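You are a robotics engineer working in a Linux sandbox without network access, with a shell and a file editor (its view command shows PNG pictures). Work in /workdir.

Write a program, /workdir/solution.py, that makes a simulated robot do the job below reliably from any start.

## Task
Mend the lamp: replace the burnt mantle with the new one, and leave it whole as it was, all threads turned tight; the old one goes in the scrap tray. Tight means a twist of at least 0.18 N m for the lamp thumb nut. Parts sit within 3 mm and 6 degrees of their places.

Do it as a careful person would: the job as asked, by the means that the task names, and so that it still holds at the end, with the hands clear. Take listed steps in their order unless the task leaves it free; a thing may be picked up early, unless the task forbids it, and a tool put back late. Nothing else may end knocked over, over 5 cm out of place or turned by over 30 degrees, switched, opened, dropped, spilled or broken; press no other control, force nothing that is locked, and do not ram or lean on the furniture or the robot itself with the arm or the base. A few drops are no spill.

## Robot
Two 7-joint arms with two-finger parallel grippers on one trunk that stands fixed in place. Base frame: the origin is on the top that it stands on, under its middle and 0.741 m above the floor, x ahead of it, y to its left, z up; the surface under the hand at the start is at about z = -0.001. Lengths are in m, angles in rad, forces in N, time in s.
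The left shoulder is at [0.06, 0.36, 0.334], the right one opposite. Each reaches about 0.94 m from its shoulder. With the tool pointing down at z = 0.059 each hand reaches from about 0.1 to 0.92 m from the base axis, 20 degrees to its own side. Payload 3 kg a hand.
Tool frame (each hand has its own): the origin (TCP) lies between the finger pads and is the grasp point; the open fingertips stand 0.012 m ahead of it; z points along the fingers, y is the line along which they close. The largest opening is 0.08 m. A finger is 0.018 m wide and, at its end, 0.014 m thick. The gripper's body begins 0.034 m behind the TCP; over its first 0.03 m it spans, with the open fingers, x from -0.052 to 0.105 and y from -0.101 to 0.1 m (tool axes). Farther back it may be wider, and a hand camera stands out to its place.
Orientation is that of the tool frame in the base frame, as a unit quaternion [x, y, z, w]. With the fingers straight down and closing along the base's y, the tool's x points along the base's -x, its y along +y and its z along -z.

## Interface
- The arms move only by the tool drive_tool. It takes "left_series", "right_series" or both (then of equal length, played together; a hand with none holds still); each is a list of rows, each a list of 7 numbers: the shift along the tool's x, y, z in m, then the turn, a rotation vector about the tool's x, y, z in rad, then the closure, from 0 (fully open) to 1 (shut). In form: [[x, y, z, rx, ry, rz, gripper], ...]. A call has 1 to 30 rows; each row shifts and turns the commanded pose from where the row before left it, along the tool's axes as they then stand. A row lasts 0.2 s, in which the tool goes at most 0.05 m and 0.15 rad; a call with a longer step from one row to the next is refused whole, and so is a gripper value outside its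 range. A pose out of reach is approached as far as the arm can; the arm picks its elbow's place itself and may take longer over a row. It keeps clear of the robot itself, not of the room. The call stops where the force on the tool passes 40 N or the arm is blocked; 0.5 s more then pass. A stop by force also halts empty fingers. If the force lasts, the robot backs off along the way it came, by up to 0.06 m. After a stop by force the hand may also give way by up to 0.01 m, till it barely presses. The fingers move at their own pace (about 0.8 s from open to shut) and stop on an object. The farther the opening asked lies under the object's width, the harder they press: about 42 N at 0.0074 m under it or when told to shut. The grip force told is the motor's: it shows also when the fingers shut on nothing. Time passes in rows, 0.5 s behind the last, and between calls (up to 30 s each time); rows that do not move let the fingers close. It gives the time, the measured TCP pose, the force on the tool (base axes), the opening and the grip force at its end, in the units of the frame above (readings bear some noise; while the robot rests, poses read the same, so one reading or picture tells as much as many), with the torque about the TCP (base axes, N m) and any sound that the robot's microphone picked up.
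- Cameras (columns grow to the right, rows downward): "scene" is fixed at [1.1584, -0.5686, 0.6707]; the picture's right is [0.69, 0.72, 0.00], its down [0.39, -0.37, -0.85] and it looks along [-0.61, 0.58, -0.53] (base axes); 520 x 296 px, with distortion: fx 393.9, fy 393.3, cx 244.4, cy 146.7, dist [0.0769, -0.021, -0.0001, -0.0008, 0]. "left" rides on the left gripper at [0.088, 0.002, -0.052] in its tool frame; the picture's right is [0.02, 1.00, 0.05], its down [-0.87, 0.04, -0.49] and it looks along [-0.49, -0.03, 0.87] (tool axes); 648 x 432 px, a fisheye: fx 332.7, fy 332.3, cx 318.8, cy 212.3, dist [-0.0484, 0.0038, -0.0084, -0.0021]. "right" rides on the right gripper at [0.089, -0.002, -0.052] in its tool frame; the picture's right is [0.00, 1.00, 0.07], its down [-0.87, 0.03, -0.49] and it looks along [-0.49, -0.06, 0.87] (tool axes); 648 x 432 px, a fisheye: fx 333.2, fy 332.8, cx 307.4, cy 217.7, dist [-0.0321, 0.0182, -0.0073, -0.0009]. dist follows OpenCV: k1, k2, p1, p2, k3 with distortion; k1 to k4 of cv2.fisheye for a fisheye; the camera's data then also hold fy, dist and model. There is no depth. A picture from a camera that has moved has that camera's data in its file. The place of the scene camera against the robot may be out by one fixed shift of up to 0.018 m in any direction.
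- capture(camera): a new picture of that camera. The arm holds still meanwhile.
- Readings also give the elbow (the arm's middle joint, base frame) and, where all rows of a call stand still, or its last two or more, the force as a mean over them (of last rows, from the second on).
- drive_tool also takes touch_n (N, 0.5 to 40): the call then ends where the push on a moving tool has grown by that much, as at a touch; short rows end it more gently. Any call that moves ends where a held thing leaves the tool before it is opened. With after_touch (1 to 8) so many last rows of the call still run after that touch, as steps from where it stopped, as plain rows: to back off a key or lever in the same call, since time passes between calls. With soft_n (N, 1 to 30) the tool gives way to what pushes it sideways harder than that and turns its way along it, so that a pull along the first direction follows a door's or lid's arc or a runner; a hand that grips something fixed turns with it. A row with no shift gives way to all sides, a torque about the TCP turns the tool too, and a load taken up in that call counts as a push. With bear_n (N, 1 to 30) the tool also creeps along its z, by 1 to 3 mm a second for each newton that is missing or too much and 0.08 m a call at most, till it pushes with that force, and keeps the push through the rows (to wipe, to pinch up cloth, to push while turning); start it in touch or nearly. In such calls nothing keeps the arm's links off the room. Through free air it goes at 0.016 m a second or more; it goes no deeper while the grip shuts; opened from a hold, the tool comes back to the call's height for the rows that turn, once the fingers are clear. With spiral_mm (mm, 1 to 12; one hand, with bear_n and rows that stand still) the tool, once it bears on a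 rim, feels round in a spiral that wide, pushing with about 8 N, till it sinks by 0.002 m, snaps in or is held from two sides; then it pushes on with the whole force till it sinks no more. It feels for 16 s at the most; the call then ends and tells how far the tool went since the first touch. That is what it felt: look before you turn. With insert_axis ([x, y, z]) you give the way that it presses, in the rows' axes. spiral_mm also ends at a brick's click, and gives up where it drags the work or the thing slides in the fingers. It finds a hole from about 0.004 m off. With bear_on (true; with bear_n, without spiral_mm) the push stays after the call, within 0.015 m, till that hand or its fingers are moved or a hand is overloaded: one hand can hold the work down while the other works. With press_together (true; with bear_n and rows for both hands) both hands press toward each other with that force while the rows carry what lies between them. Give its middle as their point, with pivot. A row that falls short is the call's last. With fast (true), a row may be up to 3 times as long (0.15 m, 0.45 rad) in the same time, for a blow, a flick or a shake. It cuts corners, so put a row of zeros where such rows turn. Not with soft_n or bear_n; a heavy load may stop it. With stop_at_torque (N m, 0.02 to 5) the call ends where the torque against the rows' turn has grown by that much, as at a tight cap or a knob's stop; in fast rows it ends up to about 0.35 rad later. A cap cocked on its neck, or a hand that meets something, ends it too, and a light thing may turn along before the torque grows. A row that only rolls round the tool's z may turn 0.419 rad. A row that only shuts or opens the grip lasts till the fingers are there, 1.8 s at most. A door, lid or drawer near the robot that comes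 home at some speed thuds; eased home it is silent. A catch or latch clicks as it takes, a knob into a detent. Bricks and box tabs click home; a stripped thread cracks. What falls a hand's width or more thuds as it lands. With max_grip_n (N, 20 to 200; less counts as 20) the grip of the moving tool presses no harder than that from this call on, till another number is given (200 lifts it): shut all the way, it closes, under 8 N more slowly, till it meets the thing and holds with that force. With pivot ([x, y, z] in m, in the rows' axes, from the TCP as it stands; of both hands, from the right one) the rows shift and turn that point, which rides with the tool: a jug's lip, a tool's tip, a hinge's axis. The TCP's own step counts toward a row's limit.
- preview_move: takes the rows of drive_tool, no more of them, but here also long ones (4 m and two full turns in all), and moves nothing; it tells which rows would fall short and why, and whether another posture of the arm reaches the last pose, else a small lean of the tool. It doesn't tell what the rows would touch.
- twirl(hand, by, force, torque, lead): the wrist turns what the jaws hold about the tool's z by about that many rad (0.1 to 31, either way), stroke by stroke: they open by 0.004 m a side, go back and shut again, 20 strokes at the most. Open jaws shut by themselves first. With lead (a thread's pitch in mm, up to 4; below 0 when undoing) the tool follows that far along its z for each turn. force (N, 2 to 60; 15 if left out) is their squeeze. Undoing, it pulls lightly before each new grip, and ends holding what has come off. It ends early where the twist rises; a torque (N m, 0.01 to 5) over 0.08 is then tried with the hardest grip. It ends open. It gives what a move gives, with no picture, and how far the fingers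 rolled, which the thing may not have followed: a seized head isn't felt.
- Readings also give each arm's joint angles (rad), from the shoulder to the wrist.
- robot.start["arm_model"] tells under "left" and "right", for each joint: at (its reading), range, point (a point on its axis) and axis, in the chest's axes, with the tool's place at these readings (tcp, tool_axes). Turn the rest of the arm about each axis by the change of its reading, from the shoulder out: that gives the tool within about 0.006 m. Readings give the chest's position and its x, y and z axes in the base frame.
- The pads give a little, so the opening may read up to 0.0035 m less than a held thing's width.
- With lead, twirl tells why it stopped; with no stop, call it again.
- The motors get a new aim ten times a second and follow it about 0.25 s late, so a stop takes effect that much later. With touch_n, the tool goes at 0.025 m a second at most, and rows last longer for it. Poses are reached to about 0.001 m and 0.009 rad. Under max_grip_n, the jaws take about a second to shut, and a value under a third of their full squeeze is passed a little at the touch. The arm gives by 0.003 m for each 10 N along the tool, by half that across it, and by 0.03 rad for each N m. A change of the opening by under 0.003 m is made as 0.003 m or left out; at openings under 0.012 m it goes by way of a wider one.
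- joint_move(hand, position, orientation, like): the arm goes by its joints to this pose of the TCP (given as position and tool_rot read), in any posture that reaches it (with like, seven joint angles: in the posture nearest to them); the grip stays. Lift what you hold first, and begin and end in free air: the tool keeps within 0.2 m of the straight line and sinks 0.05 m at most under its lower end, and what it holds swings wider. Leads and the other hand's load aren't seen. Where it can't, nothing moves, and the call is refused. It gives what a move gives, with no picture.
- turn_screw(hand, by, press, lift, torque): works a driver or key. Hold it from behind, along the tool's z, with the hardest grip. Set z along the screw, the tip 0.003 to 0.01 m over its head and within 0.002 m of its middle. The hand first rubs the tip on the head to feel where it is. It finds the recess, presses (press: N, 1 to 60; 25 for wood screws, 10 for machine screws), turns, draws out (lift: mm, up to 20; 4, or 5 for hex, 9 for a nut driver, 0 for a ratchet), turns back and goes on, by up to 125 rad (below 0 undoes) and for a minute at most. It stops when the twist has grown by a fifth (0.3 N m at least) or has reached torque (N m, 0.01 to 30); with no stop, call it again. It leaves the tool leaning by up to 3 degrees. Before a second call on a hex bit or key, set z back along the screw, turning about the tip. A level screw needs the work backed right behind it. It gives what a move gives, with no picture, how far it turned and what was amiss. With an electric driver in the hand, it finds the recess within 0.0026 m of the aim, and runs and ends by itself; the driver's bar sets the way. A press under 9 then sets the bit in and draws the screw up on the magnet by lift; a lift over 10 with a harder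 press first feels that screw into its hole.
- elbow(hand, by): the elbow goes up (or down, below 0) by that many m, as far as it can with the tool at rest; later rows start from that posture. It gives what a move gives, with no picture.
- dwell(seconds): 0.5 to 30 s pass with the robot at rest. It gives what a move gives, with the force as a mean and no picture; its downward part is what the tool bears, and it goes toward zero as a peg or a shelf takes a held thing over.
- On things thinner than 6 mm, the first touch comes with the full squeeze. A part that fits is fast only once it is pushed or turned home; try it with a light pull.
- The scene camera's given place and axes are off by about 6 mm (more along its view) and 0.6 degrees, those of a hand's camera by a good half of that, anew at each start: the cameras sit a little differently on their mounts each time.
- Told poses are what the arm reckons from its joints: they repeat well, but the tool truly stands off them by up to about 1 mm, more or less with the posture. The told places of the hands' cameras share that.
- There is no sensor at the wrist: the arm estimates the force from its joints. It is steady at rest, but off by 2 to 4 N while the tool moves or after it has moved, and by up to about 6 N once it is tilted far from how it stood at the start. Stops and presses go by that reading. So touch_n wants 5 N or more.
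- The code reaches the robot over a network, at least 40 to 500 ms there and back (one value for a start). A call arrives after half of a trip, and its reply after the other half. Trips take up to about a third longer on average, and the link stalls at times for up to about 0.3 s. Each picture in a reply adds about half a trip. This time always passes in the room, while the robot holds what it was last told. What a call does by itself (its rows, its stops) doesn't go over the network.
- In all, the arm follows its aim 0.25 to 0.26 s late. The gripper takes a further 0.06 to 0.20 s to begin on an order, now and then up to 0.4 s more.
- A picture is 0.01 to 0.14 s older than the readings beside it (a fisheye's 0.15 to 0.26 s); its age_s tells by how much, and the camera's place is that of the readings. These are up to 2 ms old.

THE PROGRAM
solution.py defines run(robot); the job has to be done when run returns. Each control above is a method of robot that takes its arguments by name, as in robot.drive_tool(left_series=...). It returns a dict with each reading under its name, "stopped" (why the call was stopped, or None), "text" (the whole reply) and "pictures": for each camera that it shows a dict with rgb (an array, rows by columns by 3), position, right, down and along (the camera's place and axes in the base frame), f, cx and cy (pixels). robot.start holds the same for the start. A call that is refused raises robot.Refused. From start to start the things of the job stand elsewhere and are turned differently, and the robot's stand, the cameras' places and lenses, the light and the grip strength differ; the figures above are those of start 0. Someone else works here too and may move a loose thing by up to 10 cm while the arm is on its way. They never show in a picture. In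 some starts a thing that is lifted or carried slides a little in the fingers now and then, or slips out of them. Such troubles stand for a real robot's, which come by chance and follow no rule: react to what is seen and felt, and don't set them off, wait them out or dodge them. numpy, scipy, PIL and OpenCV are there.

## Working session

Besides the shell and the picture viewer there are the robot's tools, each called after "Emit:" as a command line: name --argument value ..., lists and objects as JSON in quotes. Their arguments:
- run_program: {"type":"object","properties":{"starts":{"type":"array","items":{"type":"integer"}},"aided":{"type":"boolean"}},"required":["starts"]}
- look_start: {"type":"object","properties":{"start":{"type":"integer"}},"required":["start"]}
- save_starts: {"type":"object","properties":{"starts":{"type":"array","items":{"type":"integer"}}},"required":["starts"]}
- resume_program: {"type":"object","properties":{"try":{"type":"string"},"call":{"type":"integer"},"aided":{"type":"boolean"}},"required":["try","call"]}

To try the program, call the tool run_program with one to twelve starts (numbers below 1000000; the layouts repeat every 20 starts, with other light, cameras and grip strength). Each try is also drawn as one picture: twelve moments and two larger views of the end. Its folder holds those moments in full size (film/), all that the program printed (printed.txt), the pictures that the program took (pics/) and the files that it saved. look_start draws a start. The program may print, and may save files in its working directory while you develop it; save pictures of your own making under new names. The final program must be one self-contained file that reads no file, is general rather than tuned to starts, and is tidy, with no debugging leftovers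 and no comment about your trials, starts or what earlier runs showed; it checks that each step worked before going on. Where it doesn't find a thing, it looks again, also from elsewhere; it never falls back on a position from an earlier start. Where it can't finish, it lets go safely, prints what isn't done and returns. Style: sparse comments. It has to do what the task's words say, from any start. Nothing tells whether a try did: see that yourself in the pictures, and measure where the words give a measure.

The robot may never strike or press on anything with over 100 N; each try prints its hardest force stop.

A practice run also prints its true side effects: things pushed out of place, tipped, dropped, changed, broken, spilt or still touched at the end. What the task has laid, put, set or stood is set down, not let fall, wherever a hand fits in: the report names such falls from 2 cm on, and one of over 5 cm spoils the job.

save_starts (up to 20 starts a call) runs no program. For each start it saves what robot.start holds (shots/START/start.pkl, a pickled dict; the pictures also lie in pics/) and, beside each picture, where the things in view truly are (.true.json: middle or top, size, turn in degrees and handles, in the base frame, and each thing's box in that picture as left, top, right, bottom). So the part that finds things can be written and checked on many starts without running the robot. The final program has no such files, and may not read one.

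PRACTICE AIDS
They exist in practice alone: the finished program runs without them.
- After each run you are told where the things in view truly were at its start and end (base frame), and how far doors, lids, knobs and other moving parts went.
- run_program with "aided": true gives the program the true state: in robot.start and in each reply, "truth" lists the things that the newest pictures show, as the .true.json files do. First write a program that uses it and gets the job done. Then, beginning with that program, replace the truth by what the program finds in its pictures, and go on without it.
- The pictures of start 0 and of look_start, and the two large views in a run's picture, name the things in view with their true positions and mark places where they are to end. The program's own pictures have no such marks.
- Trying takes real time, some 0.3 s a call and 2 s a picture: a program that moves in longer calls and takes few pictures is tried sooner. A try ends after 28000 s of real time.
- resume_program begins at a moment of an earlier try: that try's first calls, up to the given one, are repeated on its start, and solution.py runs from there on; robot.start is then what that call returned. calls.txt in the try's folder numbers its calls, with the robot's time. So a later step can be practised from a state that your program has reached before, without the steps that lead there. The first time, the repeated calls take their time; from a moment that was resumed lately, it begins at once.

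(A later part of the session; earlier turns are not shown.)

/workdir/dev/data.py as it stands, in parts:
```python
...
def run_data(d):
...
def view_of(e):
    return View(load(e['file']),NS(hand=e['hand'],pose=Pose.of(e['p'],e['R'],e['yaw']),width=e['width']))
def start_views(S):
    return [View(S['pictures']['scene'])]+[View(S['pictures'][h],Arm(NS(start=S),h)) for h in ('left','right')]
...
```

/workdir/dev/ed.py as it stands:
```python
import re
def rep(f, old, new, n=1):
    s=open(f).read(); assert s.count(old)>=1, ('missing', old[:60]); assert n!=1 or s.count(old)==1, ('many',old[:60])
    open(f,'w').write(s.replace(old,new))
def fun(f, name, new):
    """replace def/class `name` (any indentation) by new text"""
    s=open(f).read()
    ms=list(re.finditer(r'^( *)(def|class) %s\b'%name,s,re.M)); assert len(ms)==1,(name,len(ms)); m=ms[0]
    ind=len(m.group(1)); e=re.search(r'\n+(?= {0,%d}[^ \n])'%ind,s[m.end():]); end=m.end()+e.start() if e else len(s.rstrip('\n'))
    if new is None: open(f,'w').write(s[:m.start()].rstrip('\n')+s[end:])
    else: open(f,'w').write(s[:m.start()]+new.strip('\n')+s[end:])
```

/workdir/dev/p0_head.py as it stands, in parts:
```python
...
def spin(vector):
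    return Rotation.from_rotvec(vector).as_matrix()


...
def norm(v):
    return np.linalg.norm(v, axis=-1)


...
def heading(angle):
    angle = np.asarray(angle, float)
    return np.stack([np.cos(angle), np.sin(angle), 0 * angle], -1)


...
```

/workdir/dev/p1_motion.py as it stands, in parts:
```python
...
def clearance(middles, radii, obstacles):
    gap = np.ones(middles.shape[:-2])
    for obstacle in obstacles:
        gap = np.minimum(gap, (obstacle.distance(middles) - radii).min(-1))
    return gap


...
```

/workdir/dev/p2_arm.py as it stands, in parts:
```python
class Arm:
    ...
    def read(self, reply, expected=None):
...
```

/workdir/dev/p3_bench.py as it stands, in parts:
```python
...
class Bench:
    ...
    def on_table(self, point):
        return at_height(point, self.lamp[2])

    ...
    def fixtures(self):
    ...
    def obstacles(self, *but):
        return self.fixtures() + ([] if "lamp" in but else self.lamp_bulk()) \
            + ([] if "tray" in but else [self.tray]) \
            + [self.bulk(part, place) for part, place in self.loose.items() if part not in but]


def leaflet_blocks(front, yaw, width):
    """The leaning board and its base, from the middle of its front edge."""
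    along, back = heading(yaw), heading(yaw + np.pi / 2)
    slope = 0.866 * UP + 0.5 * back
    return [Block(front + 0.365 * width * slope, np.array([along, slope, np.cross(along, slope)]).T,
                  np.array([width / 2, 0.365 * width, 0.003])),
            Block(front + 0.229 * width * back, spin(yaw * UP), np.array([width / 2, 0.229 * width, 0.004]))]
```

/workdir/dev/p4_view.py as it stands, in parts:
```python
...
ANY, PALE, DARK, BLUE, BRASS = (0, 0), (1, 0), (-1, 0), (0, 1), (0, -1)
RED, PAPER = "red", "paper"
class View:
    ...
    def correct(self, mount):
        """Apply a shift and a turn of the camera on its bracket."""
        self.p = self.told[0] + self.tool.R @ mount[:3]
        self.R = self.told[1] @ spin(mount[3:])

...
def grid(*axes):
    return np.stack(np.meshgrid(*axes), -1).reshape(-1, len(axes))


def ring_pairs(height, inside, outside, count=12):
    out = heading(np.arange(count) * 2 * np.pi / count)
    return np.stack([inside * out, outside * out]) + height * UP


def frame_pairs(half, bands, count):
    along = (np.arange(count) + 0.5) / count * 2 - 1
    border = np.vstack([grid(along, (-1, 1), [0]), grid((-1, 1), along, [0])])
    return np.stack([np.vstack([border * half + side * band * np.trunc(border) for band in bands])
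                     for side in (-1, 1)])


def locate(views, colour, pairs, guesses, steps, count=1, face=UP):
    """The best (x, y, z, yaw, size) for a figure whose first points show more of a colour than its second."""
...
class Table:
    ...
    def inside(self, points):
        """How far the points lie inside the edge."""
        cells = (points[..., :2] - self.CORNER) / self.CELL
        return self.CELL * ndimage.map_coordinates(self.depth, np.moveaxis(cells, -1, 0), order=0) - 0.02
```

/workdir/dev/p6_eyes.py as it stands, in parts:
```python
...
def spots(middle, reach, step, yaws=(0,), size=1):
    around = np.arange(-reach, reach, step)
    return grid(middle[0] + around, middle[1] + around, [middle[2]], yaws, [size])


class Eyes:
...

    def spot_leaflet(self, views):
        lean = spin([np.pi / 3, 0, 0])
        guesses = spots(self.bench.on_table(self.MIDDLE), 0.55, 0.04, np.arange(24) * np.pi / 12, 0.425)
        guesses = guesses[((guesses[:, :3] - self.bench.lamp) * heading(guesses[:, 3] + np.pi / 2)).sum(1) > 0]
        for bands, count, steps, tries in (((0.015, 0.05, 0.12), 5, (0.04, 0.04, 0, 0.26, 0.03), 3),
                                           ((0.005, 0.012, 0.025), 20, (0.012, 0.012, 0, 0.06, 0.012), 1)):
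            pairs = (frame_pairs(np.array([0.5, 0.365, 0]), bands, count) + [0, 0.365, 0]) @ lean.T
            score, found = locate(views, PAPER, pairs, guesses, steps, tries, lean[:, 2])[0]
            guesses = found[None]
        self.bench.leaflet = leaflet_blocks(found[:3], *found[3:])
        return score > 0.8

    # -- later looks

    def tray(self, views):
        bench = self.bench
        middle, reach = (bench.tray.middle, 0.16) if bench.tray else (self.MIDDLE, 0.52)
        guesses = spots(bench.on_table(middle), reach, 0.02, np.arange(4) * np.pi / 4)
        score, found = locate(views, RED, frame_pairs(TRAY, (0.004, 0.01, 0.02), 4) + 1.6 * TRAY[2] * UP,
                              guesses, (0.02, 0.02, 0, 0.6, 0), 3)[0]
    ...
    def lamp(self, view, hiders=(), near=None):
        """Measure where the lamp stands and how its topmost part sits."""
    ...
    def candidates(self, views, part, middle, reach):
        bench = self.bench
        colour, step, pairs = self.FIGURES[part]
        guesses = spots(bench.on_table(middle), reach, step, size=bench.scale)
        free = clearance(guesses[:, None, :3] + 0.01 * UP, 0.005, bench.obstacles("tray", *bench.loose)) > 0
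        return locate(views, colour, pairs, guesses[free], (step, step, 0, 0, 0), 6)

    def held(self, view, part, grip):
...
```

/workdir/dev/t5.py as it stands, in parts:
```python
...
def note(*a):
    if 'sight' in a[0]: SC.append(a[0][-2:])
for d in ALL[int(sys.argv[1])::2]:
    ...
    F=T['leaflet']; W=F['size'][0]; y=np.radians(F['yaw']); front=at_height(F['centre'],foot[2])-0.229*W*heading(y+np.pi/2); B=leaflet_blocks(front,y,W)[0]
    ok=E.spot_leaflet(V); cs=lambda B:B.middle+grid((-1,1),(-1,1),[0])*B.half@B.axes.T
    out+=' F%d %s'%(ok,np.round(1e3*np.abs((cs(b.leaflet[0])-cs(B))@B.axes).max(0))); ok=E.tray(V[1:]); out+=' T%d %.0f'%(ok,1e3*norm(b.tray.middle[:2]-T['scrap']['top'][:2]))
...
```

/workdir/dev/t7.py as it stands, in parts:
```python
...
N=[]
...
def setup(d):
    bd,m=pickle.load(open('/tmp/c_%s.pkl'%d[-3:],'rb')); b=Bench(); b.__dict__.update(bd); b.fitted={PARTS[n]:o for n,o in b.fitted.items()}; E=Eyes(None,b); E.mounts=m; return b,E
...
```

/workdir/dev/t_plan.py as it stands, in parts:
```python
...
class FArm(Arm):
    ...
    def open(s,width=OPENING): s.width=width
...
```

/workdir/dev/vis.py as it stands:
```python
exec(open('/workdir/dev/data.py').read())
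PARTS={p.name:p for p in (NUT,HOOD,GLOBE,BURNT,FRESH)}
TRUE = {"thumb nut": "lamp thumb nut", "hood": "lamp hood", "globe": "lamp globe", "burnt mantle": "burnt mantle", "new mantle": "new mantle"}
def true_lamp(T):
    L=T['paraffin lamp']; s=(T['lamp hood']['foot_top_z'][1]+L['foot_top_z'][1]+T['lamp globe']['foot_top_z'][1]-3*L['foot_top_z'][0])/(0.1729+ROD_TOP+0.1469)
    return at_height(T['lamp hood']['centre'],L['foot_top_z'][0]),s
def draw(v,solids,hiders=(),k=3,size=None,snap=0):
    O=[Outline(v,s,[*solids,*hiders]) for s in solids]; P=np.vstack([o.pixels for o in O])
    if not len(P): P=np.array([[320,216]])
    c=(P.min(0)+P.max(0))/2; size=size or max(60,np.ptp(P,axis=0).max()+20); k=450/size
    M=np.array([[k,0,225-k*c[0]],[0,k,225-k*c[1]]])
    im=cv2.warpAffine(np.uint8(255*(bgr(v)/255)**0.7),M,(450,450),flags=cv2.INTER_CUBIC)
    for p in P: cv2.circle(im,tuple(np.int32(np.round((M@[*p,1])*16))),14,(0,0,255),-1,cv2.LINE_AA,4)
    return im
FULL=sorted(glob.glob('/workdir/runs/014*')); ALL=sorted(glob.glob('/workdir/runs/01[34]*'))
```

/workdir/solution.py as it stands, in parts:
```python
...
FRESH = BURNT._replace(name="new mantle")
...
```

View /workdir/v/a.png

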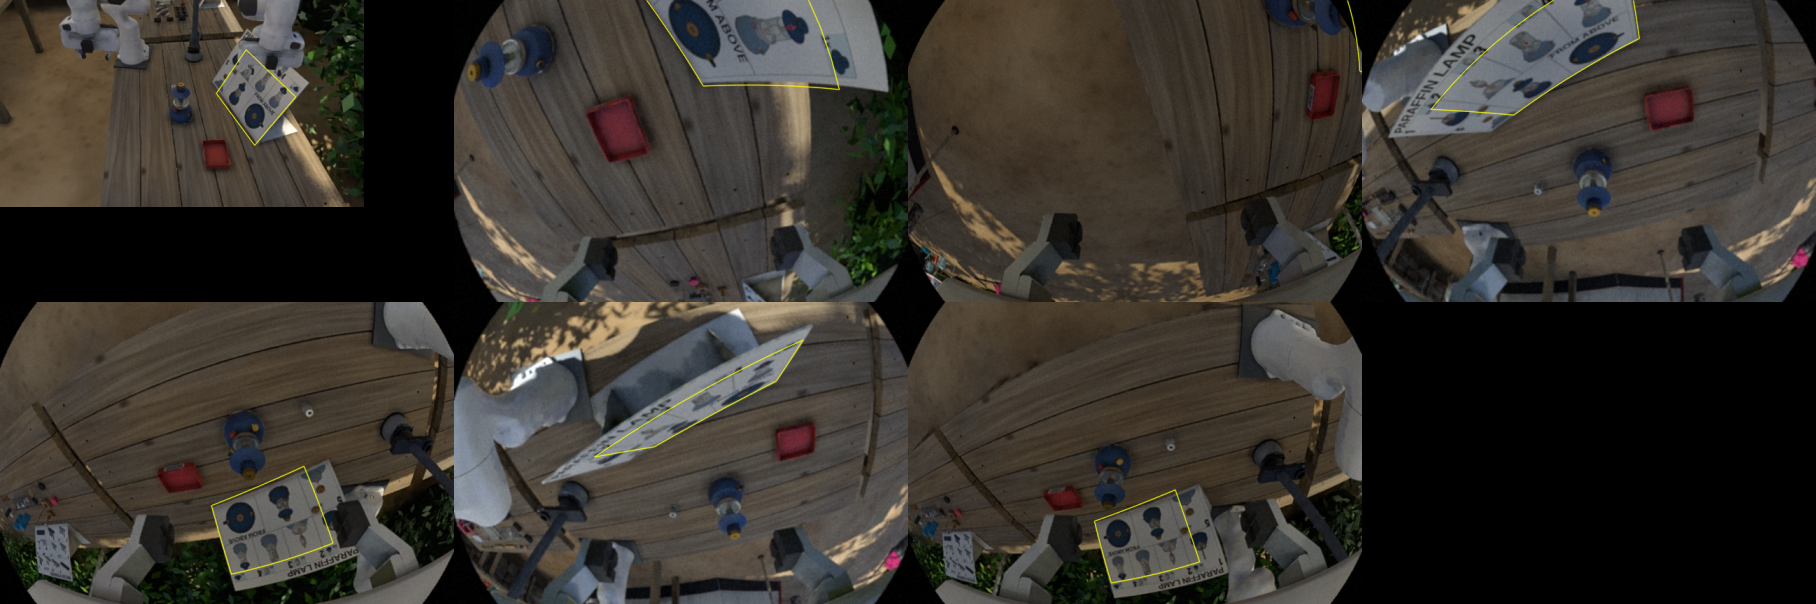

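```bash
cd /workdir/dev && cat > /tmp/e.py <<'E'
from ed import *
fun('p6_eyes.py','spot_leaflet','''
    def spot_leaflet(self, views):
        lean = spin([np.pi / 3, 0, 0])

        def board(bands, count):
            return (frame_pairs(np.array([0.5, 0.365, 0]), bands, count) + [0, 0.365, 0]) @ lean.T

        guesses = spots(self.bench.on_table(self.MIDDLE), 0.55, 0.04, np.arange(24) * np.pi / 12, 0.425)
        guesses = guesses[((guesses[:, :3] - self.bench.lamp) * heading(guesses[:, 3] + np.pi / 2)).sum(1) > 0]
        _, rough = locate(views, PAPER, board((0.015, 0.05, 0.12), 5), guesses,
                          (0.04, 0.04, 0, 0.26, 0.03), 4, lean[:, 2])[0]
        guesses = np.array([[*(rough[:3] + along * heading(rough[3])), rough[3], width]
                            for along, width in grid(np.arange(-0.1, 0.1, 0.008), np.arange(0.36, 0.5, 0.008))])
        score, found = locate(views, PAPER, board((0.005, 0.012, 0.025), 20), guesses,
                              (0.012, 0.012, 0, 0.06, 0.012), 1, lean[:, 2])[0]
        note("   leaflet %.2f" % score, found)  # DEV
        self.bench.leaflet = leaflet_blocks(found[:3], *found[3:])
        return score > 0.8
''')
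rep('p6_eyes.py','''bench.obstacles("tray", *bench.loose)) > 0
''','''bench.obstacles("tray", *bench.loose)) > 0
        free &= bench.table.inside(guesses) > -0.02
''')
E
PYTHONPATH=. python3 /tmp/e.py; sed -i "s|    ok=E.spot_leaflet(V);|    b.table=Table((V[3::2],V[4::2]),b.lamp[2]); ok=E.spot_leaflet(V);|; s|    if 'sight' in a\[0\]: SC.append(a\[0\]\[-2:\])|    if 'leaflet' in a[0] or 'tray' in a[0]: SC.append(a[0][-4:])|" t5.py;  (python3 t5.py 0 & python3 t5.py 1; wait) | sort | sed 's/\[[^F]*F/F/; s/|.*slack//'
cat > t9.py <<'E'
__name__='x'; exec(open('t7.py').read())
ims=[]
for d in ALL[int(sys.argv[1])::2]:
    S,L=run_data(d); b,E=setup(d); T=L[3]['all']; V=start_views(S)[1:]+[view_of(e) for e in L[:4]]; t0=time.time()
    for v in V: v.correct(E.mounts[v.hand])
    m=T['new mantle']['centre'][:2]; out='in %.3f'%b.table.inside(np.array([m]))[0]
    for pairs in (ring_pairs(0.025,0.007,0.028,8),ring_pairs(0.036,0.007,0.024,8),ring_pairs(0.04,0.0075,0.018,8)):
        E.FIGURES[FRESH]=(PALE,0.006,pairs); out+=' |'
        for sc,c in E.candidates(V,FRESH,E.MIDDLE,0.5)[:3]: out+=' %s%.1f'%('*' if norm(c[:2]-m)<0.015 else '',sc)
    print(d[-3:],out,'%.0f'%(time.time()-t0),flush=True)
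E
python3 t9.py 0 & python3 t9.py 1; wait
```

```text
100 F1 [4. 5. 2.] T1 2  0.3/0 1.51 4.35 11 14
101 F1 [4. 3. 2.] T1 2  0.9/1 1.78 3.17 10 12
102 F1 [3. 2. 3.] T1 0  0.2/0 2.08 2.85 11 15
103 F1 [2. 2. 5.] T1 2  2.1/2 1.63 3.07 10 14
104 F1 [98. 61. 20.] T1 3  0.2/0 1.30 4.08 11 14
105 F1 [3. 5. 2.] T1 5  0.9/1 2.33 3.84 11 16
106 F1 [11.  6.  5.] T1 4  2.4/1 2.15 3.03 11 12
107 F1 [5. 4. 3.] T1 1  0.1/0 2.39 3.21 10 13
108 F1 [1. 3. 3.] T1 1  0.8/0 2.02 3.12 11 13
109 F1 [2. 2. 4.] T1 1  2.1/2 2.15 3.20 11 13
110 F1 [1. 2. 2.] T1 3  0.5/0 2.81 4.20 11 13
111 F1 [4. 4. 3.] T1 3  0.2/0 [ 0.1 -0.2  0.5] 2.08 3.77 12 13
112 F1 [4. 5. 3.] T1 1  1.3/1 [ 0.2  0.1 -0.1] 1.96 3.01 11 13
113 F1 [2. 1. 1.] T1 2  0.3/0 [ 0.  -0.1 -0.3] 1.87 4.41 11 13
114 F1 [ 6. 10. 14.] T1 7  1.9/2 [ 0.2 -0.2 -0.8] 1.49 4.34 11 14
115 F1 [2. 6. 2.] T1 3  0.2/0 [-0.3 -0.   0.2] 1.87 4.89 10 11
116 F1 [2. 7. 1.] T1 7  0.7/0 [-0.  -0.   0.4] 1.47 3.34 11 14
117 F1 [2. 5. 5.] T1 4  0.5/0 [-0.8  0.1  1.7] 1.67 3.95 10 14
118 F1 [1. 1. 2.] T1 1  0.1/0 [ 0.1 -0.1 -0.1] 2.37 4.72 11 14
119 F1 [1. 3. 2.] T1 4  1.2/1 2.17 3.11 10 13
120 F1 [2. 3. 2.] T1 2  0.0/0 [ 0.8 -0.2 -0.1] 1.96 4.60 11 14
127 F1 [5. 4. 4.] T1 3  0.2/0 [-0.1  0.1 -0. ] 1.96 3.50 12 14
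130 F1 [1. 2. 4.] T1 1  0.6/0 [-0.3 -0.4  0.7] 2.64 4.31 11 13
139 F1 [3. 3. 5.] T1 3  1.2/1 [-0.4  0.9 -0.3] 2.73 3.93 10 10
101 in 0.228 | *4.9 2.4 2.4 | *5.4 2.0 1.9 | *5.4 1.6 1.5 2
100 in 0.280 | *4.0 2.8 2.8 | *4.9 2.6 2.6 | *4.9 2.3 2.0 2
103 in 0.129 | *4.5 2.4 2.1 | *5.2 2.1 1.8 | *5.1 1.7 1.5 2
102 in 0.338 | *5.1 2.0 2.0 | *5.5 2.1 1.9 | *5.4 1.7 1.4 2
105 in 0.128 | *4.7 3.2 3.1 | *5.6 2.5 2.5 | *5.5 2.2 2.0 2
104 in 0.241 | 3.3 3.1 *3.0 | *3.5 3.1 2.7 | *3.5 2.5 2.4 2
107 in 0.254 | *4.7 3.3 2.2 | *5.3 2.8 1.8 | *5.2 2.1 1.8 2
106 in 0.144 | *4.7 2.4 2.3 | *5.4 1.7 1.6 | *5.2 1.5 1.4 2
109 in 0.214 | *4.8 2.3 2.3 | *4.6 *4.1 2.4 | *4.1 2.4 1.6 2
108 in 0.118 | *5.0 *4.7 3.0 | *5.4 2.4 2.3 | *5.4 2.0 1.9 2
119 in -0.020 | 2.3 2.1 2.1 | 2.0 1.8 1.8 | 1.5 1.4 1.4 2
110 in 0.181 | *3.9 3.1 3.0 | *4.6 2.8 2.6 | *4.4 2.2 2.2 2
111 in 0.145 | 2.9 2.8 2.6 | *2.8 2.4 2.4 | *3.0 1.9 1.8 2
112 in 0.211 | *4.7 2.4 2.1 | *5.2 2.4 2.1 | *5.2 1.8 1.5 2
113 in 0.206 | *3.1 2.8 2.8 | *3.5 2.5 2.4 | *3.6 2.5 2.0 2
114 in 0.242 | *3.4 3.2 2.7 | *3.6 3.3 2.9 | *3.6 2.8 2.6 2
115 in 0.242 | *4.3 2.9 2.7 | *5.2 2.5 2.4 | *5.1 2.2 1.9 2
116 in 0.172 | *4.4 2.5 2.5 | *4.7 2.5 2.4 | *4.7 2.4 2.1 2
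118 in 0.184 | *3.2 3.2 3.0 | *3.6 3.4 3.0 | *3.5 2.8 2.6 2
117 in 0.192 | *4.9 3.1 2.7 | *5.5 2.7 2.4 | *5.3 2.2 2.2 2
127 in 0.268 | *4.7 3.1 2.3 | *5.1 2.7 1.9 | *5.1 2.0 1.8 2
120 in 0.252 | *4.6 3.0 2.9 | *5.2 2.7 2.6 | *5.2 2.4 2.4 2
130 in 0.180 | *3.3 3.1 2.9 | *4.2 2.6 2.4 | *4.3 2.6 2.3 1
139 in -0.020 | 3.4 2.7 2.7 | 3.5 2.6 2.6 | 2.7 2.3 2.2 2
```

```bash
cd /workdir/dev && cat > /tmp/e.py <<'E'
from ed import *
rep('p6_eyes.py','(0.04, 0.04, 0, 0.26, 0.03), 4','(0.04, 0.04, 0, 0.26, 0), 4')
rep('p6_eyes.py','''        guesses = np.array([[*(rough[:3] + along * heading(rough[3])), rough[3], width]
                            for along, width in grid(np.arange(-0.1, 0.1, 0.008), np.arange(0.36, 0.5, 0.008))])
''','''        guesses = rough + grid(*[np.arange(-n, n + 1) for n in (4, 4, 0, 2, 3)]) * [0.008, 0.008, 0, 0.04, 0.01]
''')
rep('p6_eyes.py','''        free &= bench.table.inside(guesses) > -0.02
''','')
E
PYTHONPATH=. python3 /tmp/e.py
cat > t9.py <<'E'
__name__='x'; exec(open('t7.py').read())
ims=[]
for d in ALL[int(sys.argv[1])::2]:
    S,L=run_data(d); b,E=setup(d); T=L[3]['all']; V=start_views(S)+[view_of(e) for e in L[:4]]; t0=time.time()
    for v in V[1:]: v.correct(E.mounts[v.hand])
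    F=T['leaflet']; W=F['size'][0]; y=np.radians(F['yaw']); front=b.on_table(F['centre'])-0.229*W*heading(y+np.pi/2); B=leaflet_blocks(front,y,W)[0]
    N.clear(); ok=E.spot_leaflet(V); cs=lambda B:B.middle+grid((-1,1),(-1,1),[0])*B.half@B.axes.T
    out=' F%s %s %.0f'%(N[0][0][-4:],np.round(1e3*np.abs((cs(b.leaflet[0])-cs(B))@B.axes).max(0)),time.time()-t0); V=V[1:]
    m=T['new mantle']['centre'][:2]
    for pairs in (ring_pairs(0.04,0.0075,0.018,8),):
        E.FIGURES[FRESH]=(PALE,0.005,pairs); out+=' |'
        for sc,c in E.candidates(V,FRESH,E.MIDDLE,0.5)[:4]: out+=' %s%.1f(%.0f)'%('*' if norm(c[:2]-m)<0.015 else '',sc,1e3*clearance(c[None,None,:3],0,b.fixtures())[0])
    print(d[-3:],out,m,'%.0f'%(time.time()-t0),flush=True)
E
(python3 t9.py 0 & python3 t9.py 1; wait) | sort
```

```text
100  F1.52 [5. 4. 2.] 4 | *4.9(312) 2.3(224) 2.1(-4) 2.0(199) [0.633, -0.098] 4
101  F1.77 [3. 2. 1.] 3 | *5.4(234) 2.4(-4) 2.3(-4) 2.0(-4) [0.596, -0.027] 4
102  F2.06 [3. 4. 4.] 3 | *5.4(97) 2.2(-4) 1.8(-4) 1.7(7) [0.73, -0.014] 4
103  F1.57 [3. 2. 2.] 4 | *5.1(333) 1.7(-4) 1.5(23) 1.5(-4) [0.613, 0.069] 4
104  F1.94 [3. 1. 1.] 3 | *3.5(216) 2.5(206) 2.4(257) 2.3(247) [0.336, -0.075] 4
105  F2.25 [2. 1. 1.] 3 | *5.5(313) 2.3(-4) 2.2(220) 2.0(-4) [0.48, -0.238] 4
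106  F2.17 [9. 4. 2.] 4 | *5.2(159) 2.0(-4) 2.0(-4) 1.9(-4) [0.654, -0.037] 4
107  F2.51 [4. 2. 3.] 4 | *5.2(293) 2.1(-1) 1.9(-4) 1.8(-4) [0.627, 0.108] 4
108  F2.09 [1. 2. 3.] 4 | *5.4(143) 2.0(-4) 1.9(-4) 1.7(-4) [0.55, -0.083] 4
109  F2.05 [1. 2. 3.] 4 | *4.1(352) 2.4(-4) 1.8(-4) 1.7(-0) [0.679, 0.136] 4
110  F2.87 [1. 1. 2.] 3 | *4.4(156) 2.2(-4) 2.2(-4) 2.2(-4) [0.302, 0.143] 4
111  F2.03 [3. 2. 2.] 3 | *3.0(119) 1.9(174) 1.8(-4) 1.7(55) [0.479, 0.016] 4
112  F1.91 [4. 5. 3.] 4 | *5.2(234) 2.4(-4) 1.9(-4) 1.9(-4) [0.688, -0.056] 4
113  F1.67 [2. 2. 2.] 3 | *3.6(173) 2.7(-4) 2.5(-4) 2.0(-4) [0.33, 0.025] 4
114  F1.58 [4. 5. 6.] 4 | *3.6(263) 2.8(157) 2.6(140) 2.5(77) [0.433, -0.139] 4
115  F1.95 [2. 3. 5.] 3 | *5.1(276) 2.2(161) 1.9(-1) 1.9(-4) [0.515, -0.105] 4
116  F1.39 [4. 6. 5.] 3 | *4.7(253) 2.7(-4) 2.4(163) 2.1(-4) [0.403, -0.169] 4
117  F1.72 [5. 5. 6.] 3 | *5.3(215) 2.2(7) 2.2(165) 2.0(-4) [0.462, -0.179] 4
118  F2.07 [1. 1. 2.] 4 | *3.5(109) 2.8(-4) 2.6(-4) 2.4(-4) [0.246, -0.192] 4
119  F2.25 [1. 1. 1.] 4 | 2.5(-4) 2.5(-4) *2.4(21) 2.3(-4) [0.067, 0.24] 4
120  F2.01 [3. 2. 3.] 3 | *5.2(310) 2.4(225) 2.4(114) 2.1(202) [0.633, -0.098] 4
127  F1.94 [2. 2. 4.] 3 | *5.1(292) 2.5(-4) 1.9(-4) 1.9(-4) [0.627, 0.108] 4
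130  F2.83 [2. 1. 1.] 3 | *4.3(158) 2.6(-4) 2.3(-4) 2.1(-4) [0.302, 0.143] 4
139  F2.69 [6. 4. 3.] 3 | 2.7(-4) 2.5(-4) 2.5(-4) 2.3(-4) [0.067, 0.24] 4
```

```bash
cd /workdir/runs && grep -l MOVED 01*/notes.txt 01*/printed.txt; for f in 014*/notes.txt; do grep -H -B6 -A2 "MOVED.*globe" $f | cut -c1-190 | head -24; done; grep -h -B3 -A3 "left the tool" 014_start139/notes.txt 014_start112/notes.txt| cut -c1-220; grep -h "held.*off mm" 014*/notes.txt | awk '{ if ($0 ~ /tilt [1-9]/) print }' | cut -c1-120 | head -30
```

```text
014_start112/notes.txt
014_start114/notes.txt
014_start115/notes.txt
014_start117/notes.txt
014_start127/notes.txt
014_start130/notes.txt
014_start139/notes.txt
011_start17/printed.txt
011_start19/printed.txt
014_start112/notes.txt- 491.7 #273    take thumb nut 0.0283 [ 0.4 -0.6  1.6]
014_start112/notes.txt- 495.1 #274    stroke 5.10 [ 0.4783 -0.042   0.2095] [-0.2 -1.8  3.9] [0.   0.04 0.07] None
014_start112/notes.txt- 495.1 #275     nut stroke nut gap 1.0 slack 3.6 rel yaw 13.0 lamp yaw -145.0 [0.471, -0.048, 0.099]
014_start112/notes.txt- 504.8 #280    take thumb nut 0.0288 [2.1 0.7 1. ]
014_start112/notes.txt- 508.3 #281    stroke 2.47 [ 0.4776 -0.0407  0.2083] [1.4 2.5 1. ] [-0.2  -0.04 -0.14] None
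014_start112/notes.txt- 508.3 #282    MOVED paraffin lamp [0.471, -0.048, 0.099] [0.47, -0.039, 0.099] -145.0 -162.0 0
014_start112/notes.txt: 508.3 #282    MOVED lamp globe [0.479, -0.043, 0.123] [0.479, -0.036, 0.123] 141.0 125.0 0
014_start112/notes.txt- 508.3 #282    MOVED lamp hood [0.479, -0.043, 0.173] [0.479, -0.036, 0.173] 168.0 151.0 0
014_start112/notes.txt- 508.3 #282     nut stroke nut gap 0.0 slack 3.2 rel yaw 295.0 lamp yaw -162.0 [0.47, -0.039, 0.099]
014_start112/notes.txt- 514.3 #286     nut nearly down nut gap 0.0 slack 3.2 rel yaw 295.0 lamp yaw -162.0 [0.47, -0.039, 0.099]
014_start112/notes.txt- 516.1 #287    take thumb nut 0.0281 [-1.3  2.8  1.3]
014_start112/notes.txt- 519.3 #289       ! drive_tool stopped in row 4 (right hand): the torque grew by the amount asked; the commanded pose is now the measured one
014_start112/notes.txt- 519.3 #289    tighten 0.28 [ 0.4807 -0.0421  0.2082] [-1.7  1.9  2.1] -0.04 [-0.03 -0.01 -0.13] stopped in row 4 (right hand): the torque grew by the amount asked; th
014_start112/notes.txt- 519.3 #290    MOVED paraffin lamp [0.47, -0.039, 0.099] [0.475, -0.041, 0.099] -162.0 -175.0 0
014_start112/notes.txt: 519.3 #290    MOVED lamp globe [0.479, -0.036, 0.123] [0.485, -0.04, 0.123] 125.0 111.0 0
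014_start112/notes.txt- 519.3 #290    MOVED lamp hood [0.479, -0.036, 0.173] [0.485, -0.04, 0.173] 151.0 138.0 0
014_start112/notes.txt- 519.3 #290     tighten nut gap 0.0 slack 3.1 rel yaw 291.0 lamp yaw -175.0 [0.475, -0.041, 0.099]
014_start114/notes.txt- 480.3 #340    tighten 3.00 [ 0.5848 -0.0399  0.1896] [ 0.   5.2 10.6] -0.08 [-0.06 -0.25 -0.15] None
014_start114/notes.txt- 480.3 #341     tighten nut gap 0.0 slack 1.3 rel yaw 357.0 lamp yaw -77.0 [0.587, -0.049, 0.092]
014_start114/notes.txt- 486.8 #346    take thumb nut 0.0252 [ 0.9 -1.2  1.7]
014_start114/notes.txt- 496.1 #349    tighten 3.00 [ 0.5845 -0.043   0.1893] [ 3.1 -2.8 12.1] -0.08 [-0.03 -0.43 -0.12] None
014_start114/notes.txt- 496.1 #350    MOVED paraffin lamp [0.587, -0.049, 0.092] [0.585, -0.055, 0.092] -77.0 -88.0 1
014_start114/notes.txt- 496.1 #350    MOVED new mantle [0.584, -0.041, 0.114] [0.584, -0.046, 0.114] 62.0 50.0 1
014_start114/notes.txt: 496.1 #350    MOVED lamp globe [0.584, -0.041, 0.113] [0.584, -0.046, 0.113] 180.0 -110.0 1
014_start114/notes.txt- 496.1 #350    MOVED lamp hood [0.584, -0.042, 0.158] [0.584, -0.046, 0.159] 55.0 160.0 1
014_start114/notes.txt- 496.1 #350     tighten nut gap -1.0 slack 0.8 rel yaw 204.0 lamp yaw -88.0 [0.585, -0.055, 0.092]
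014_start114/notes.txt- 501.8 #354    take thumb nut 0.0257 [ 0.8 -1.   1.9]
014_start114/notes.txt- 507.1 #356       ! drive_tool stopped in row 16 (left hand): the torque grew by the amount asked; the commanded pose is now the measured one
014_start114/notes.txt- 507.1 #356    tighten 1.42 [ 0.5816 -0.0412  0.1884] [-2.8  0.6  1.1] -0.05 [-0.07 -0.27  0.04] stopped in row 16 (left hand): the torque grew by the amount asked; th
014_start114/notes.txt- 507.1 #357    MOVED paraffin lamp [0.585, -0.055, 0.092] [0.572, -0.045, 0.091] -88.0 -149.0 0
014_start114/notes.txt- 507.1 #357    MOVED new mantle [0.584, -0.046, 0.114] [0.58, -0.041, 0.113] 50.0 -11.0 0
014_start114/notes.txt: 507.1 #357    MOVED lamp globe [0.584, -0.046, 0.113] [0.579, -0.039, 0.112] -110.0 -171.0 0
014_start114/notes.txt- 507.1 #357    MOVED lamp hood [0.584, -0.046, 0.159] [0.58, -0.04, 0.158] 160.0 99.0 0
014_start114/notes.txt- 507.1 #357     tighten nut gap 0.0 slack 0.5 rel yaw 188.0 lamp yaw -149.0 [0.572, -0.045, 0.091]
014_start114/notes.txt- 510.5 #360    take thumb nut 0.0254 [-3.8  2.7  1.9]
014_start114/notes.txt- 513.2 #362       ! drive_tool stopped in row 6 (left hand): the torque grew by the amount asked; the commanded pose is now the measured one
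014_start114/notes.txt- 513.2 #362    tighten 0.35 [ 0.5832 -0.042   0.1861] [-0.9 -0.3  1. ] -0.05 [-0.09 -0.16  0.06] stopped in row 6 (left hand): the torque grew by the amount asked; the
014_start114/notes.txt- 513.2 #363    MOVED paraffin lamp [0.572, -0.045, 0.091] [0.576, -0.044, 0.091] -149.0 -159.0 0
014_start114/notes.txt- 513.2 #363    MOVED new mantle [0.58, -0.041, 0.113] [0.584, -0.042, 0.113] -11.0 -21.0 0
014_start114/notes.txt: 513.2 #363    MOVED lamp globe [0.579, -0.039, 0.112] [0.584, -0.04, 0.112] -171.0 179.0 0
014_start114/notes.txt- 513.2 #363    MOVED lamp hood [0.58, -0.04, 0.158] [0.584, -0.041, 0.158] 99.0 89.0 0
014_start117/notes.txt-  50.9 #17 travel [ 0.65   -0.111   0.2499] yaw -1.35 gap 0.033 2
014_start117/notes.txt-  55.0 #20 travel [ 0.6511 -0.1128  0.2582] yaw -1.05 gap 0.034 2
014_start117/notes.txt-  58.1 #23 travel [ 0.65   -0.111   0.2449] yaw 1.20 gap 0.028 2
014_start117/notes.txt-  65.9 #29    take thumb nut 0.0279 [ 0.   0.9 -0.4]
014_start117/notes.txt-  68.5 #30 carried None [  0.1   1.3 -13.4] 0.0278
014_start117/notes.txt-  72.7 #35    MOVED paraffin lamp [0.659, -0.111, 0.098] [0.659, -0.171, 0.098] -2.0 0.0 0
014_start117/notes.txt:  72.7 #35    MOVED lamp globe [0.65, -0.111, 0.121] [0.65, -0.171, 0.121] -2.0 0.0 0
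014_start117/notes.txt-  72.7 #35    MOVED lamp hood [0.65, -0.111, 0.171] [0.65, -0.171, 0.171] -2.0 0.0 0
014_start117/notes.txt-  72.7 #35    MOVED lamp thumb nut [0.65, -0.111, 0.197] [0.65, -0.171, 0.197] 80.0 82.0 0
--
014_start117/notes.txt- 466.2 #311     done nut gap 0.0 slack 3.0 rel yaw 221.0 lamp yaw -2.0 [0.66, -0.171, 0.098]
014_start117/notes.txt- 466.2 #311 travel [ 0.651  -0.171   0.2478] yaw 1.11 gap 0.031 2
014_start117/notes.txt- 477.0 #319    take thumb nut 0.0282 [-1.8 -0.9 -0.7]
014_start117/notes.txt- 479.6 #320 carried None [  1.3  -0.7 -14.1] 0.0281
014_start117/notes.txt- 486.4 #327    MOVED paraffin lamp [0.66, -0.171, 0.098] [0.66, -0.11, 0.098] -2.0 -1.0 0
014_start117/notes.txt- 486.4 #327    MOVED new mantle [0.651, -0.17, 0.122] [0.651, -0.11, 0.122] -64.0 -63.0 0
014_start117/notes.txt: 486.4 #327    MOVED lamp globe [0.651, -0.17, 0.121] [0.651, -0.109, 0.121] 169.0 170.0 0
014_start117/notes.txt- 486.4 #327    MOVED lamp hood [0.651, -0.17, 0.171] [0.651, -0.11, 0.171] -5.0 -4.0 0
014_start117/notes.txt- 486.4 #327    MOVED lamp thumb nut [0.651, -0.17, 0.197] [0.651, -0.11, 0.197] -141.0 -140.0 0
014_start127/notes.txt- 281.8 #162    take new mantle 0.0268 [ 1.7 -0.1 -1. ]
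014_start127/notes.txt- 283.2 #164    held new mantle off mm [0.6995 0.0469 0.0306] tilt 1 lean 0.7804619228566355
014_start127/notes.txt- 283.2 #164 travel [ 0.5085 -0.0707  0.2583] yaw 1.52 gap 0.018 2
014_start127/notes.txt- 287.0 #167    held new mantle off mm [-0.6996 -0.3267  0.2915] tilt 1 lean 0.7811864718210746
014_start127/notes.txt- 302.4 #172    touch -0.3 mm [-0.6511  0.5575] [ 2.1 -1.   0. ] 0.0268
014_start127/notes.txt- 306.8 #176 travel [ 0.6893 -0.0816  0.1172] yaw -0.88 gap 0.020 2
014_start127/notes.txt: 311.2 #179    MOVED lamp globe [0.688, -0.08, 0.036] [0.697, 0.011, 0.036] 3.0 4.0 0
014_start127/notes.txt- 311.2 #179 travel [0.698  0.0091 0.1172] yaw -1.07 gap 0.025 1
014_start127/notes.txt- 320.4 #187    take globe 0.0624 [1.6 2.7 1. ]
014_start130/notes.txt- 124.4 #62     nut stroke nut gap 5.0 slack 4.6 rel yaw 191.0 lamp yaw -131.0 [0.283, 0.256, 0.086]
014_start130/notes.txt- 130.9 #66    take thumb nut 0.026 [0.9 0.1 1. ]
014_start130/notes.txt- 134.1 #67    stroke 5.10 [0.2913 0.2612 0.1898] [ 0.5 -1.   0.1] [-0.2   0.15  0.04] [ 0.754  0.564  0.531  1.737 -0.346  0.934 -3.149] None
014_start130/notes.txt- 134.1 #68     nut stroke nut gap 5.0 slack 5.6 rel yaw 120.0 lamp yaw -127.0 [0.285, 0.254, 0.087]
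014_start130/notes.txt- 139.8 #71    take thumb nut 0.0258 [-1.8 -0.9  0.1]
014_start130/notes.txt- 142.9 #72    stroke 5.10 [0.2908 0.2616 0.1909] [ 0.9 -1.3 -0.7] [-0.15  0.14 -0.11] [ 0.761  0.565  0.525  1.73  -0.342  0.944 -3.143] None
014_start130/notes.txt: 142.9 #73    MOVED lamp globe [0.291, 0.263, 0.108] [0.29, 0.259, 0.108] -127.0 -126.0 0
014_start130/notes.txt- 142.9 #73     nut stroke nut gap 7.0 slack 6.5 rel yaw 50.0 lamp yaw -126.0 [0.285, 0.253, 0.087]
014_start130/notes.txt- 143.8 #74    pull 2.9 -0.7 [ 1.1  1.2 -1.5]
014_start139/notes.txt-  52.5 #17 travel [0.184  0.137  0.2266] yaw 4.67 gap 0.033 2
014_start139/notes.txt-  56.9 #20 travel [0.1861 0.137  0.2294] yaw 0.02 gap 0.033 2
014_start139/notes.txt-  66.3 #23 travel [0.184  0.137  0.2226] yaw 2.12 gap 0.029 2
014_start139/notes.txt-  77.2 #32    take thumb nut 0.0248 [-1.9  2.   1.4]
014_start139/notes.txt-  81.1 #33 carried None [ -0.1   1.1 -10.4] 0.0248
014_start139/notes.txt-  86.5 #39    MOVED paraffin lamp [0.188, 0.129, 0.085] [0.283, 0.075, 0.085] -62.0 -63.0 0
014_start139/notes.txt:  86.5 #39    MOVED lamp globe [0.184, 0.137, 0.106] [0.28, 0.082, 0.106] -62.0 -63.0 0
014_start139/notes.txt-  86.5 #39    MOVED lamp hood [0.184, 0.137, 0.151] [0.28, 0.082, 0.151] -62.0 -63.0 0
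014_start139/notes.txt-  86.5 #39    MOVED lamp thumb nut [0.184, 0.137, 0.175] [0.28, 0.082, 0.175] -73.0 -73.0 0
 156.3 #82     nut stroke nut gap 7.0 slack 6.6 rel yaw 325.0 lamp yaw -44.0 [0.285, 0.076, 0.085]
 157.4 #83    pull 4.3 0.5 [0.3 0.9 0. ]
 158.2 #84    pull 6.4 0.5 [ 0.4  1.6 -0.1]
 159.9 #85       ! drive_tool heard: thud | stopped in row 4 (right hand): the held thing left the tool; the commanded pose is now the measured one
 159.9 #86    held thumb nut off mm [ 32.4575  81.0673 217.2179] tilt 156 lean -0.00158500812698943
 159.9 #86    spot globe [(1.9, 0.9), (1.5, 0.2), (1.6, 0.2), (1.7, 0.2), (1.8, 0.3), (1.7, 0.2)]
 159.9 #86    spot thumb nut [(0.9, 0.2), (1.0, 0.2), (1.3, 0.2), (1.3, 0.2), (1.4, 0.2), (1.5, 0.1)]
--
 380.0 #205    touch 0.4 mm [0.0088 0.2782] [-1.3  0.6  2.7] 0.0401
 384.5 #209 travel [0.348  0.149  0.0628] yaw 1.40 gap 0.021 2
 397.6 #218    take thumb nut 0.0286 [-0.5  0.4 -1. ]
 399.1 #219       ! drive_tool stopped in row 4 (right hand): the held thing left the tool; the commanded pose is now the measured one
 399.1 #220    held thumb nut off mm [-1.1715  0.3914 46.2776] tilt 0 lean -0.0015248138243777912
 399.1 #220 travel [ 0.4785 -0.0397  0.2841] yaw 4.00 gap 0.000 2
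 408.0 #226 DROPPED {'name': 'lamp thumb nut', 'centre': [0.348, 0.15, 0.004], 'size': [0.029, 0.029, 0.016], 'yaw': 120.0, 'tilt': 0, 'foot_top_z': [-0.003, 0.012]}
 227.6 #136    held burnt mantle off mm [ 0.7043  0.2606 -0.8718] tilt 1 lean 0.7859721574476058
 231.7 #138    held burnt mantle off mm [ 5.3026 -0.0826  5.225 ] tilt 18 lean 0.48360238717499504
 252.0 #131    held burnt mantle off mm [-1.1904 -0.9065  0.7639] tilt 2 lean 0.7830114901052978
 258.2 #134    held burnt mantle off mm [6.1569 0.473  2.7762] tilt 17 lean 0.4806407160106369
 281.9 #146    held burnt mantle off mm [-0.8274 -0.1538  1.7269] tilt 3 lean 0.7880497032109954
 216.0 #134    held burnt mantle off mm [ 4.0079 -0.271   4.0551] tilt 17 lean 0.49246726248854006
 381.6 #280    held thumb nut off mm [-0.2216  0.4774 -0.0046] tilt 1 lean 0.002719802770419423
 387.1 #283    held thumb nut off mm [-0.6522 -0.7404 -0.1029] tilt 1 lean 0.004457258586930645
 149.9 #79    held thumb nut off mm [-0.3996  0.6065 -0.8024] tilt 1 lean -0.0023900717794900434
 155.8 #82    held thumb nut off mm [0.7124 0.7345 0.0935] tilt 1 lean -0.00173940470421098
 245.6 #139    held burnt mantle off mm [4.0533 7.9536 2.118 ] tilt 23 lean 0.49694806725848406
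 369.2 #226    held thumb nut off mm [ 0.8791 -0.0084  0.2959] tilt 1 lean 0.001404354141233795
 374.8 #229    held thumb nut off mm [-1.5298  1.1624 -0.706 ] tilt 1 lean 0.003982568478413576
 239.6 #141    held burnt mantle off mm [11.5145  6.8942  4.7878] tilt 35 lean 0.2431093953179603
 259.6 #158    held new mantle off mm [ 0.5273 -0.4832  0.6529] tilt 1 lean 0.7811714304293461
 262.6 #161    held new mantle off mm [-0.394   0.8829 -0.2431] tilt 1 lean 0.7822722382671001
 254.7 #158    held burnt mantle off mm [ 5.5481 12.3482  0.702 ] tilt 35 lean 0.5353277352945709
 312.3 #201    held globe off mm [ 1.0318  1.1274 -0.0032] tilt 1 lean 0.784899140280562
 316.8 #204    held globe off mm [-0.1231 -0.7077 -0.6905] tilt 1 lean 0.7840379522033513
 315.4 #172    held new mantle off mm [ 0.2027  0.64   -0.2181] tilt 1 lean 0.7906612713749975
 265.2 #158    held burnt mantle off mm [4.8674 6.6833 1.9368] tilt 23 lean 0.5017321754203874
 291.0 #178    held new mantle off mm [-0.2623  0.0906  0.024 ] tilt 1 lean 0.7849774956776557
 483.5 #345    held thumb nut off mm [0.4422 0.2899 0.0025] tilt 1 lean -0.00220218419621239
 237.2 #131    held globe off mm [ 0.4184 -0.5609  0.4346] tilt 1 lean 0.7909307449486594
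 266.0 #150    held burnt mantle off mm [4.7426 0.0897 4.4251] tilt 17 lean 0.48530476973487496
 283.2 #164    held new mantle off mm [0.6995 0.0469 0.0306] tilt 1 lean 0.7804619228566355
 287.0 #167    held new mantle off mm [-0.6996 -0.3267  0.2915] tilt 1 lean 0.7811864718210746
 205.8 #115    held globe off mm [-0.5935  0.4395 -0.4437] tilt 1 lean 0.7885159552160869
 159.9 #86    held thumb nut off mm [ 32.4575  81.0673 217.2179] tilt 156 lean -0.00158500812698943
```

```bash
cd /workdir/dev && cat > t9.py <<'E'
__name__='x'; exec(open('t7.py').read())
for d in ALL[int(sys.argv[1])::2]:
    S,L=run_data(d); b,E=setup(d); T=L[3]['all']; V=[view_of(e) for e in L[4:8]]; t0=time.time()
    for v in V: v.correct(E.mounts[v.hand])
    G=grid([b.lamp[0]],[b.lamp[1]],[b.lamp[2]],np.arange(0,6.28,0.1),[b.scale])
    R=[(locate(V,RED,ring_pairs(h,0.003,0.014)+[r,0,0],G,(0,0,0,0.1,0))[0],r,h) for r in np.arange(0.025,0.05,0.004) for h in np.arange(0.05,0.075,0.004)]
    (sc,c),r,h=max(R,key=lambda x:x[0][0]); s2,c2=locate(V,RED,ring_pairs(0.064,0.003,0.014)+[0.037,0,0],G,(0,0,0,0.1,0))[0]
    print(d[-3:],'%.2f %.3f %.3f %.0f | %.2f %.0f'%(sc,r,h,(np.degrees(c[3])-T['paraffin lamp']['yaw'])%360,s2,(np.degrees(c2[3])-T['paraffin lamp']['yaw'])%360),flush=True)
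E
(python3 t9.py 0 & python3 t9.py 1; wait) | sort
```

```text
100 2.00 0.037 0.058 268 | 1.94 269
101 1.47 0.037 0.062 278 | 1.44 277
102 1.77 0.037 0.066 275 | 1.77 264
103 1.77 0.037 0.074 271 | 1.77 268
104 2.08 0.037 0.062 269 | 2.07 269
105 1.77 0.037 0.074 269 | 1.77 267
106 1.49 0.037 0.066 263 | 1.48 263
107 1.77 0.037 0.062 267 | 1.77 266
108 1.77 0.037 0.070 270 | 1.77 264
109 1.46 0.037 0.062 263 | 1.46 262
110 1.77 0.037 0.074 269 | 1.77 275
111 1.84 0.037 0.054 271 | 1.66 265
112 1.73 0.037 0.054 269 | 1.57 278
113 1.77 0.037 0.062 276 | 1.77 276
114 2.07 0.037 0.054 270 | 1.89 275
115 1.90 0.037 0.054 270 | 1.83 274
116 1.77 0.037 0.058 265 | 1.77 271
117 1.65 0.037 0.062 263 | 1.59 263
118 0.98 0.037 0.062 277 | 0.97 277
119 1.77 0.037 0.058 266 | 1.77 263
120 2.02 0.037 0.062 266 | 2.01 266
127 1.77 0.037 0.070 266 | 1.77 267
130 1.77 0.037 0.062 272 | 1.77 264
139 1.77 0.037 0.066 264 | 1.77 263
```

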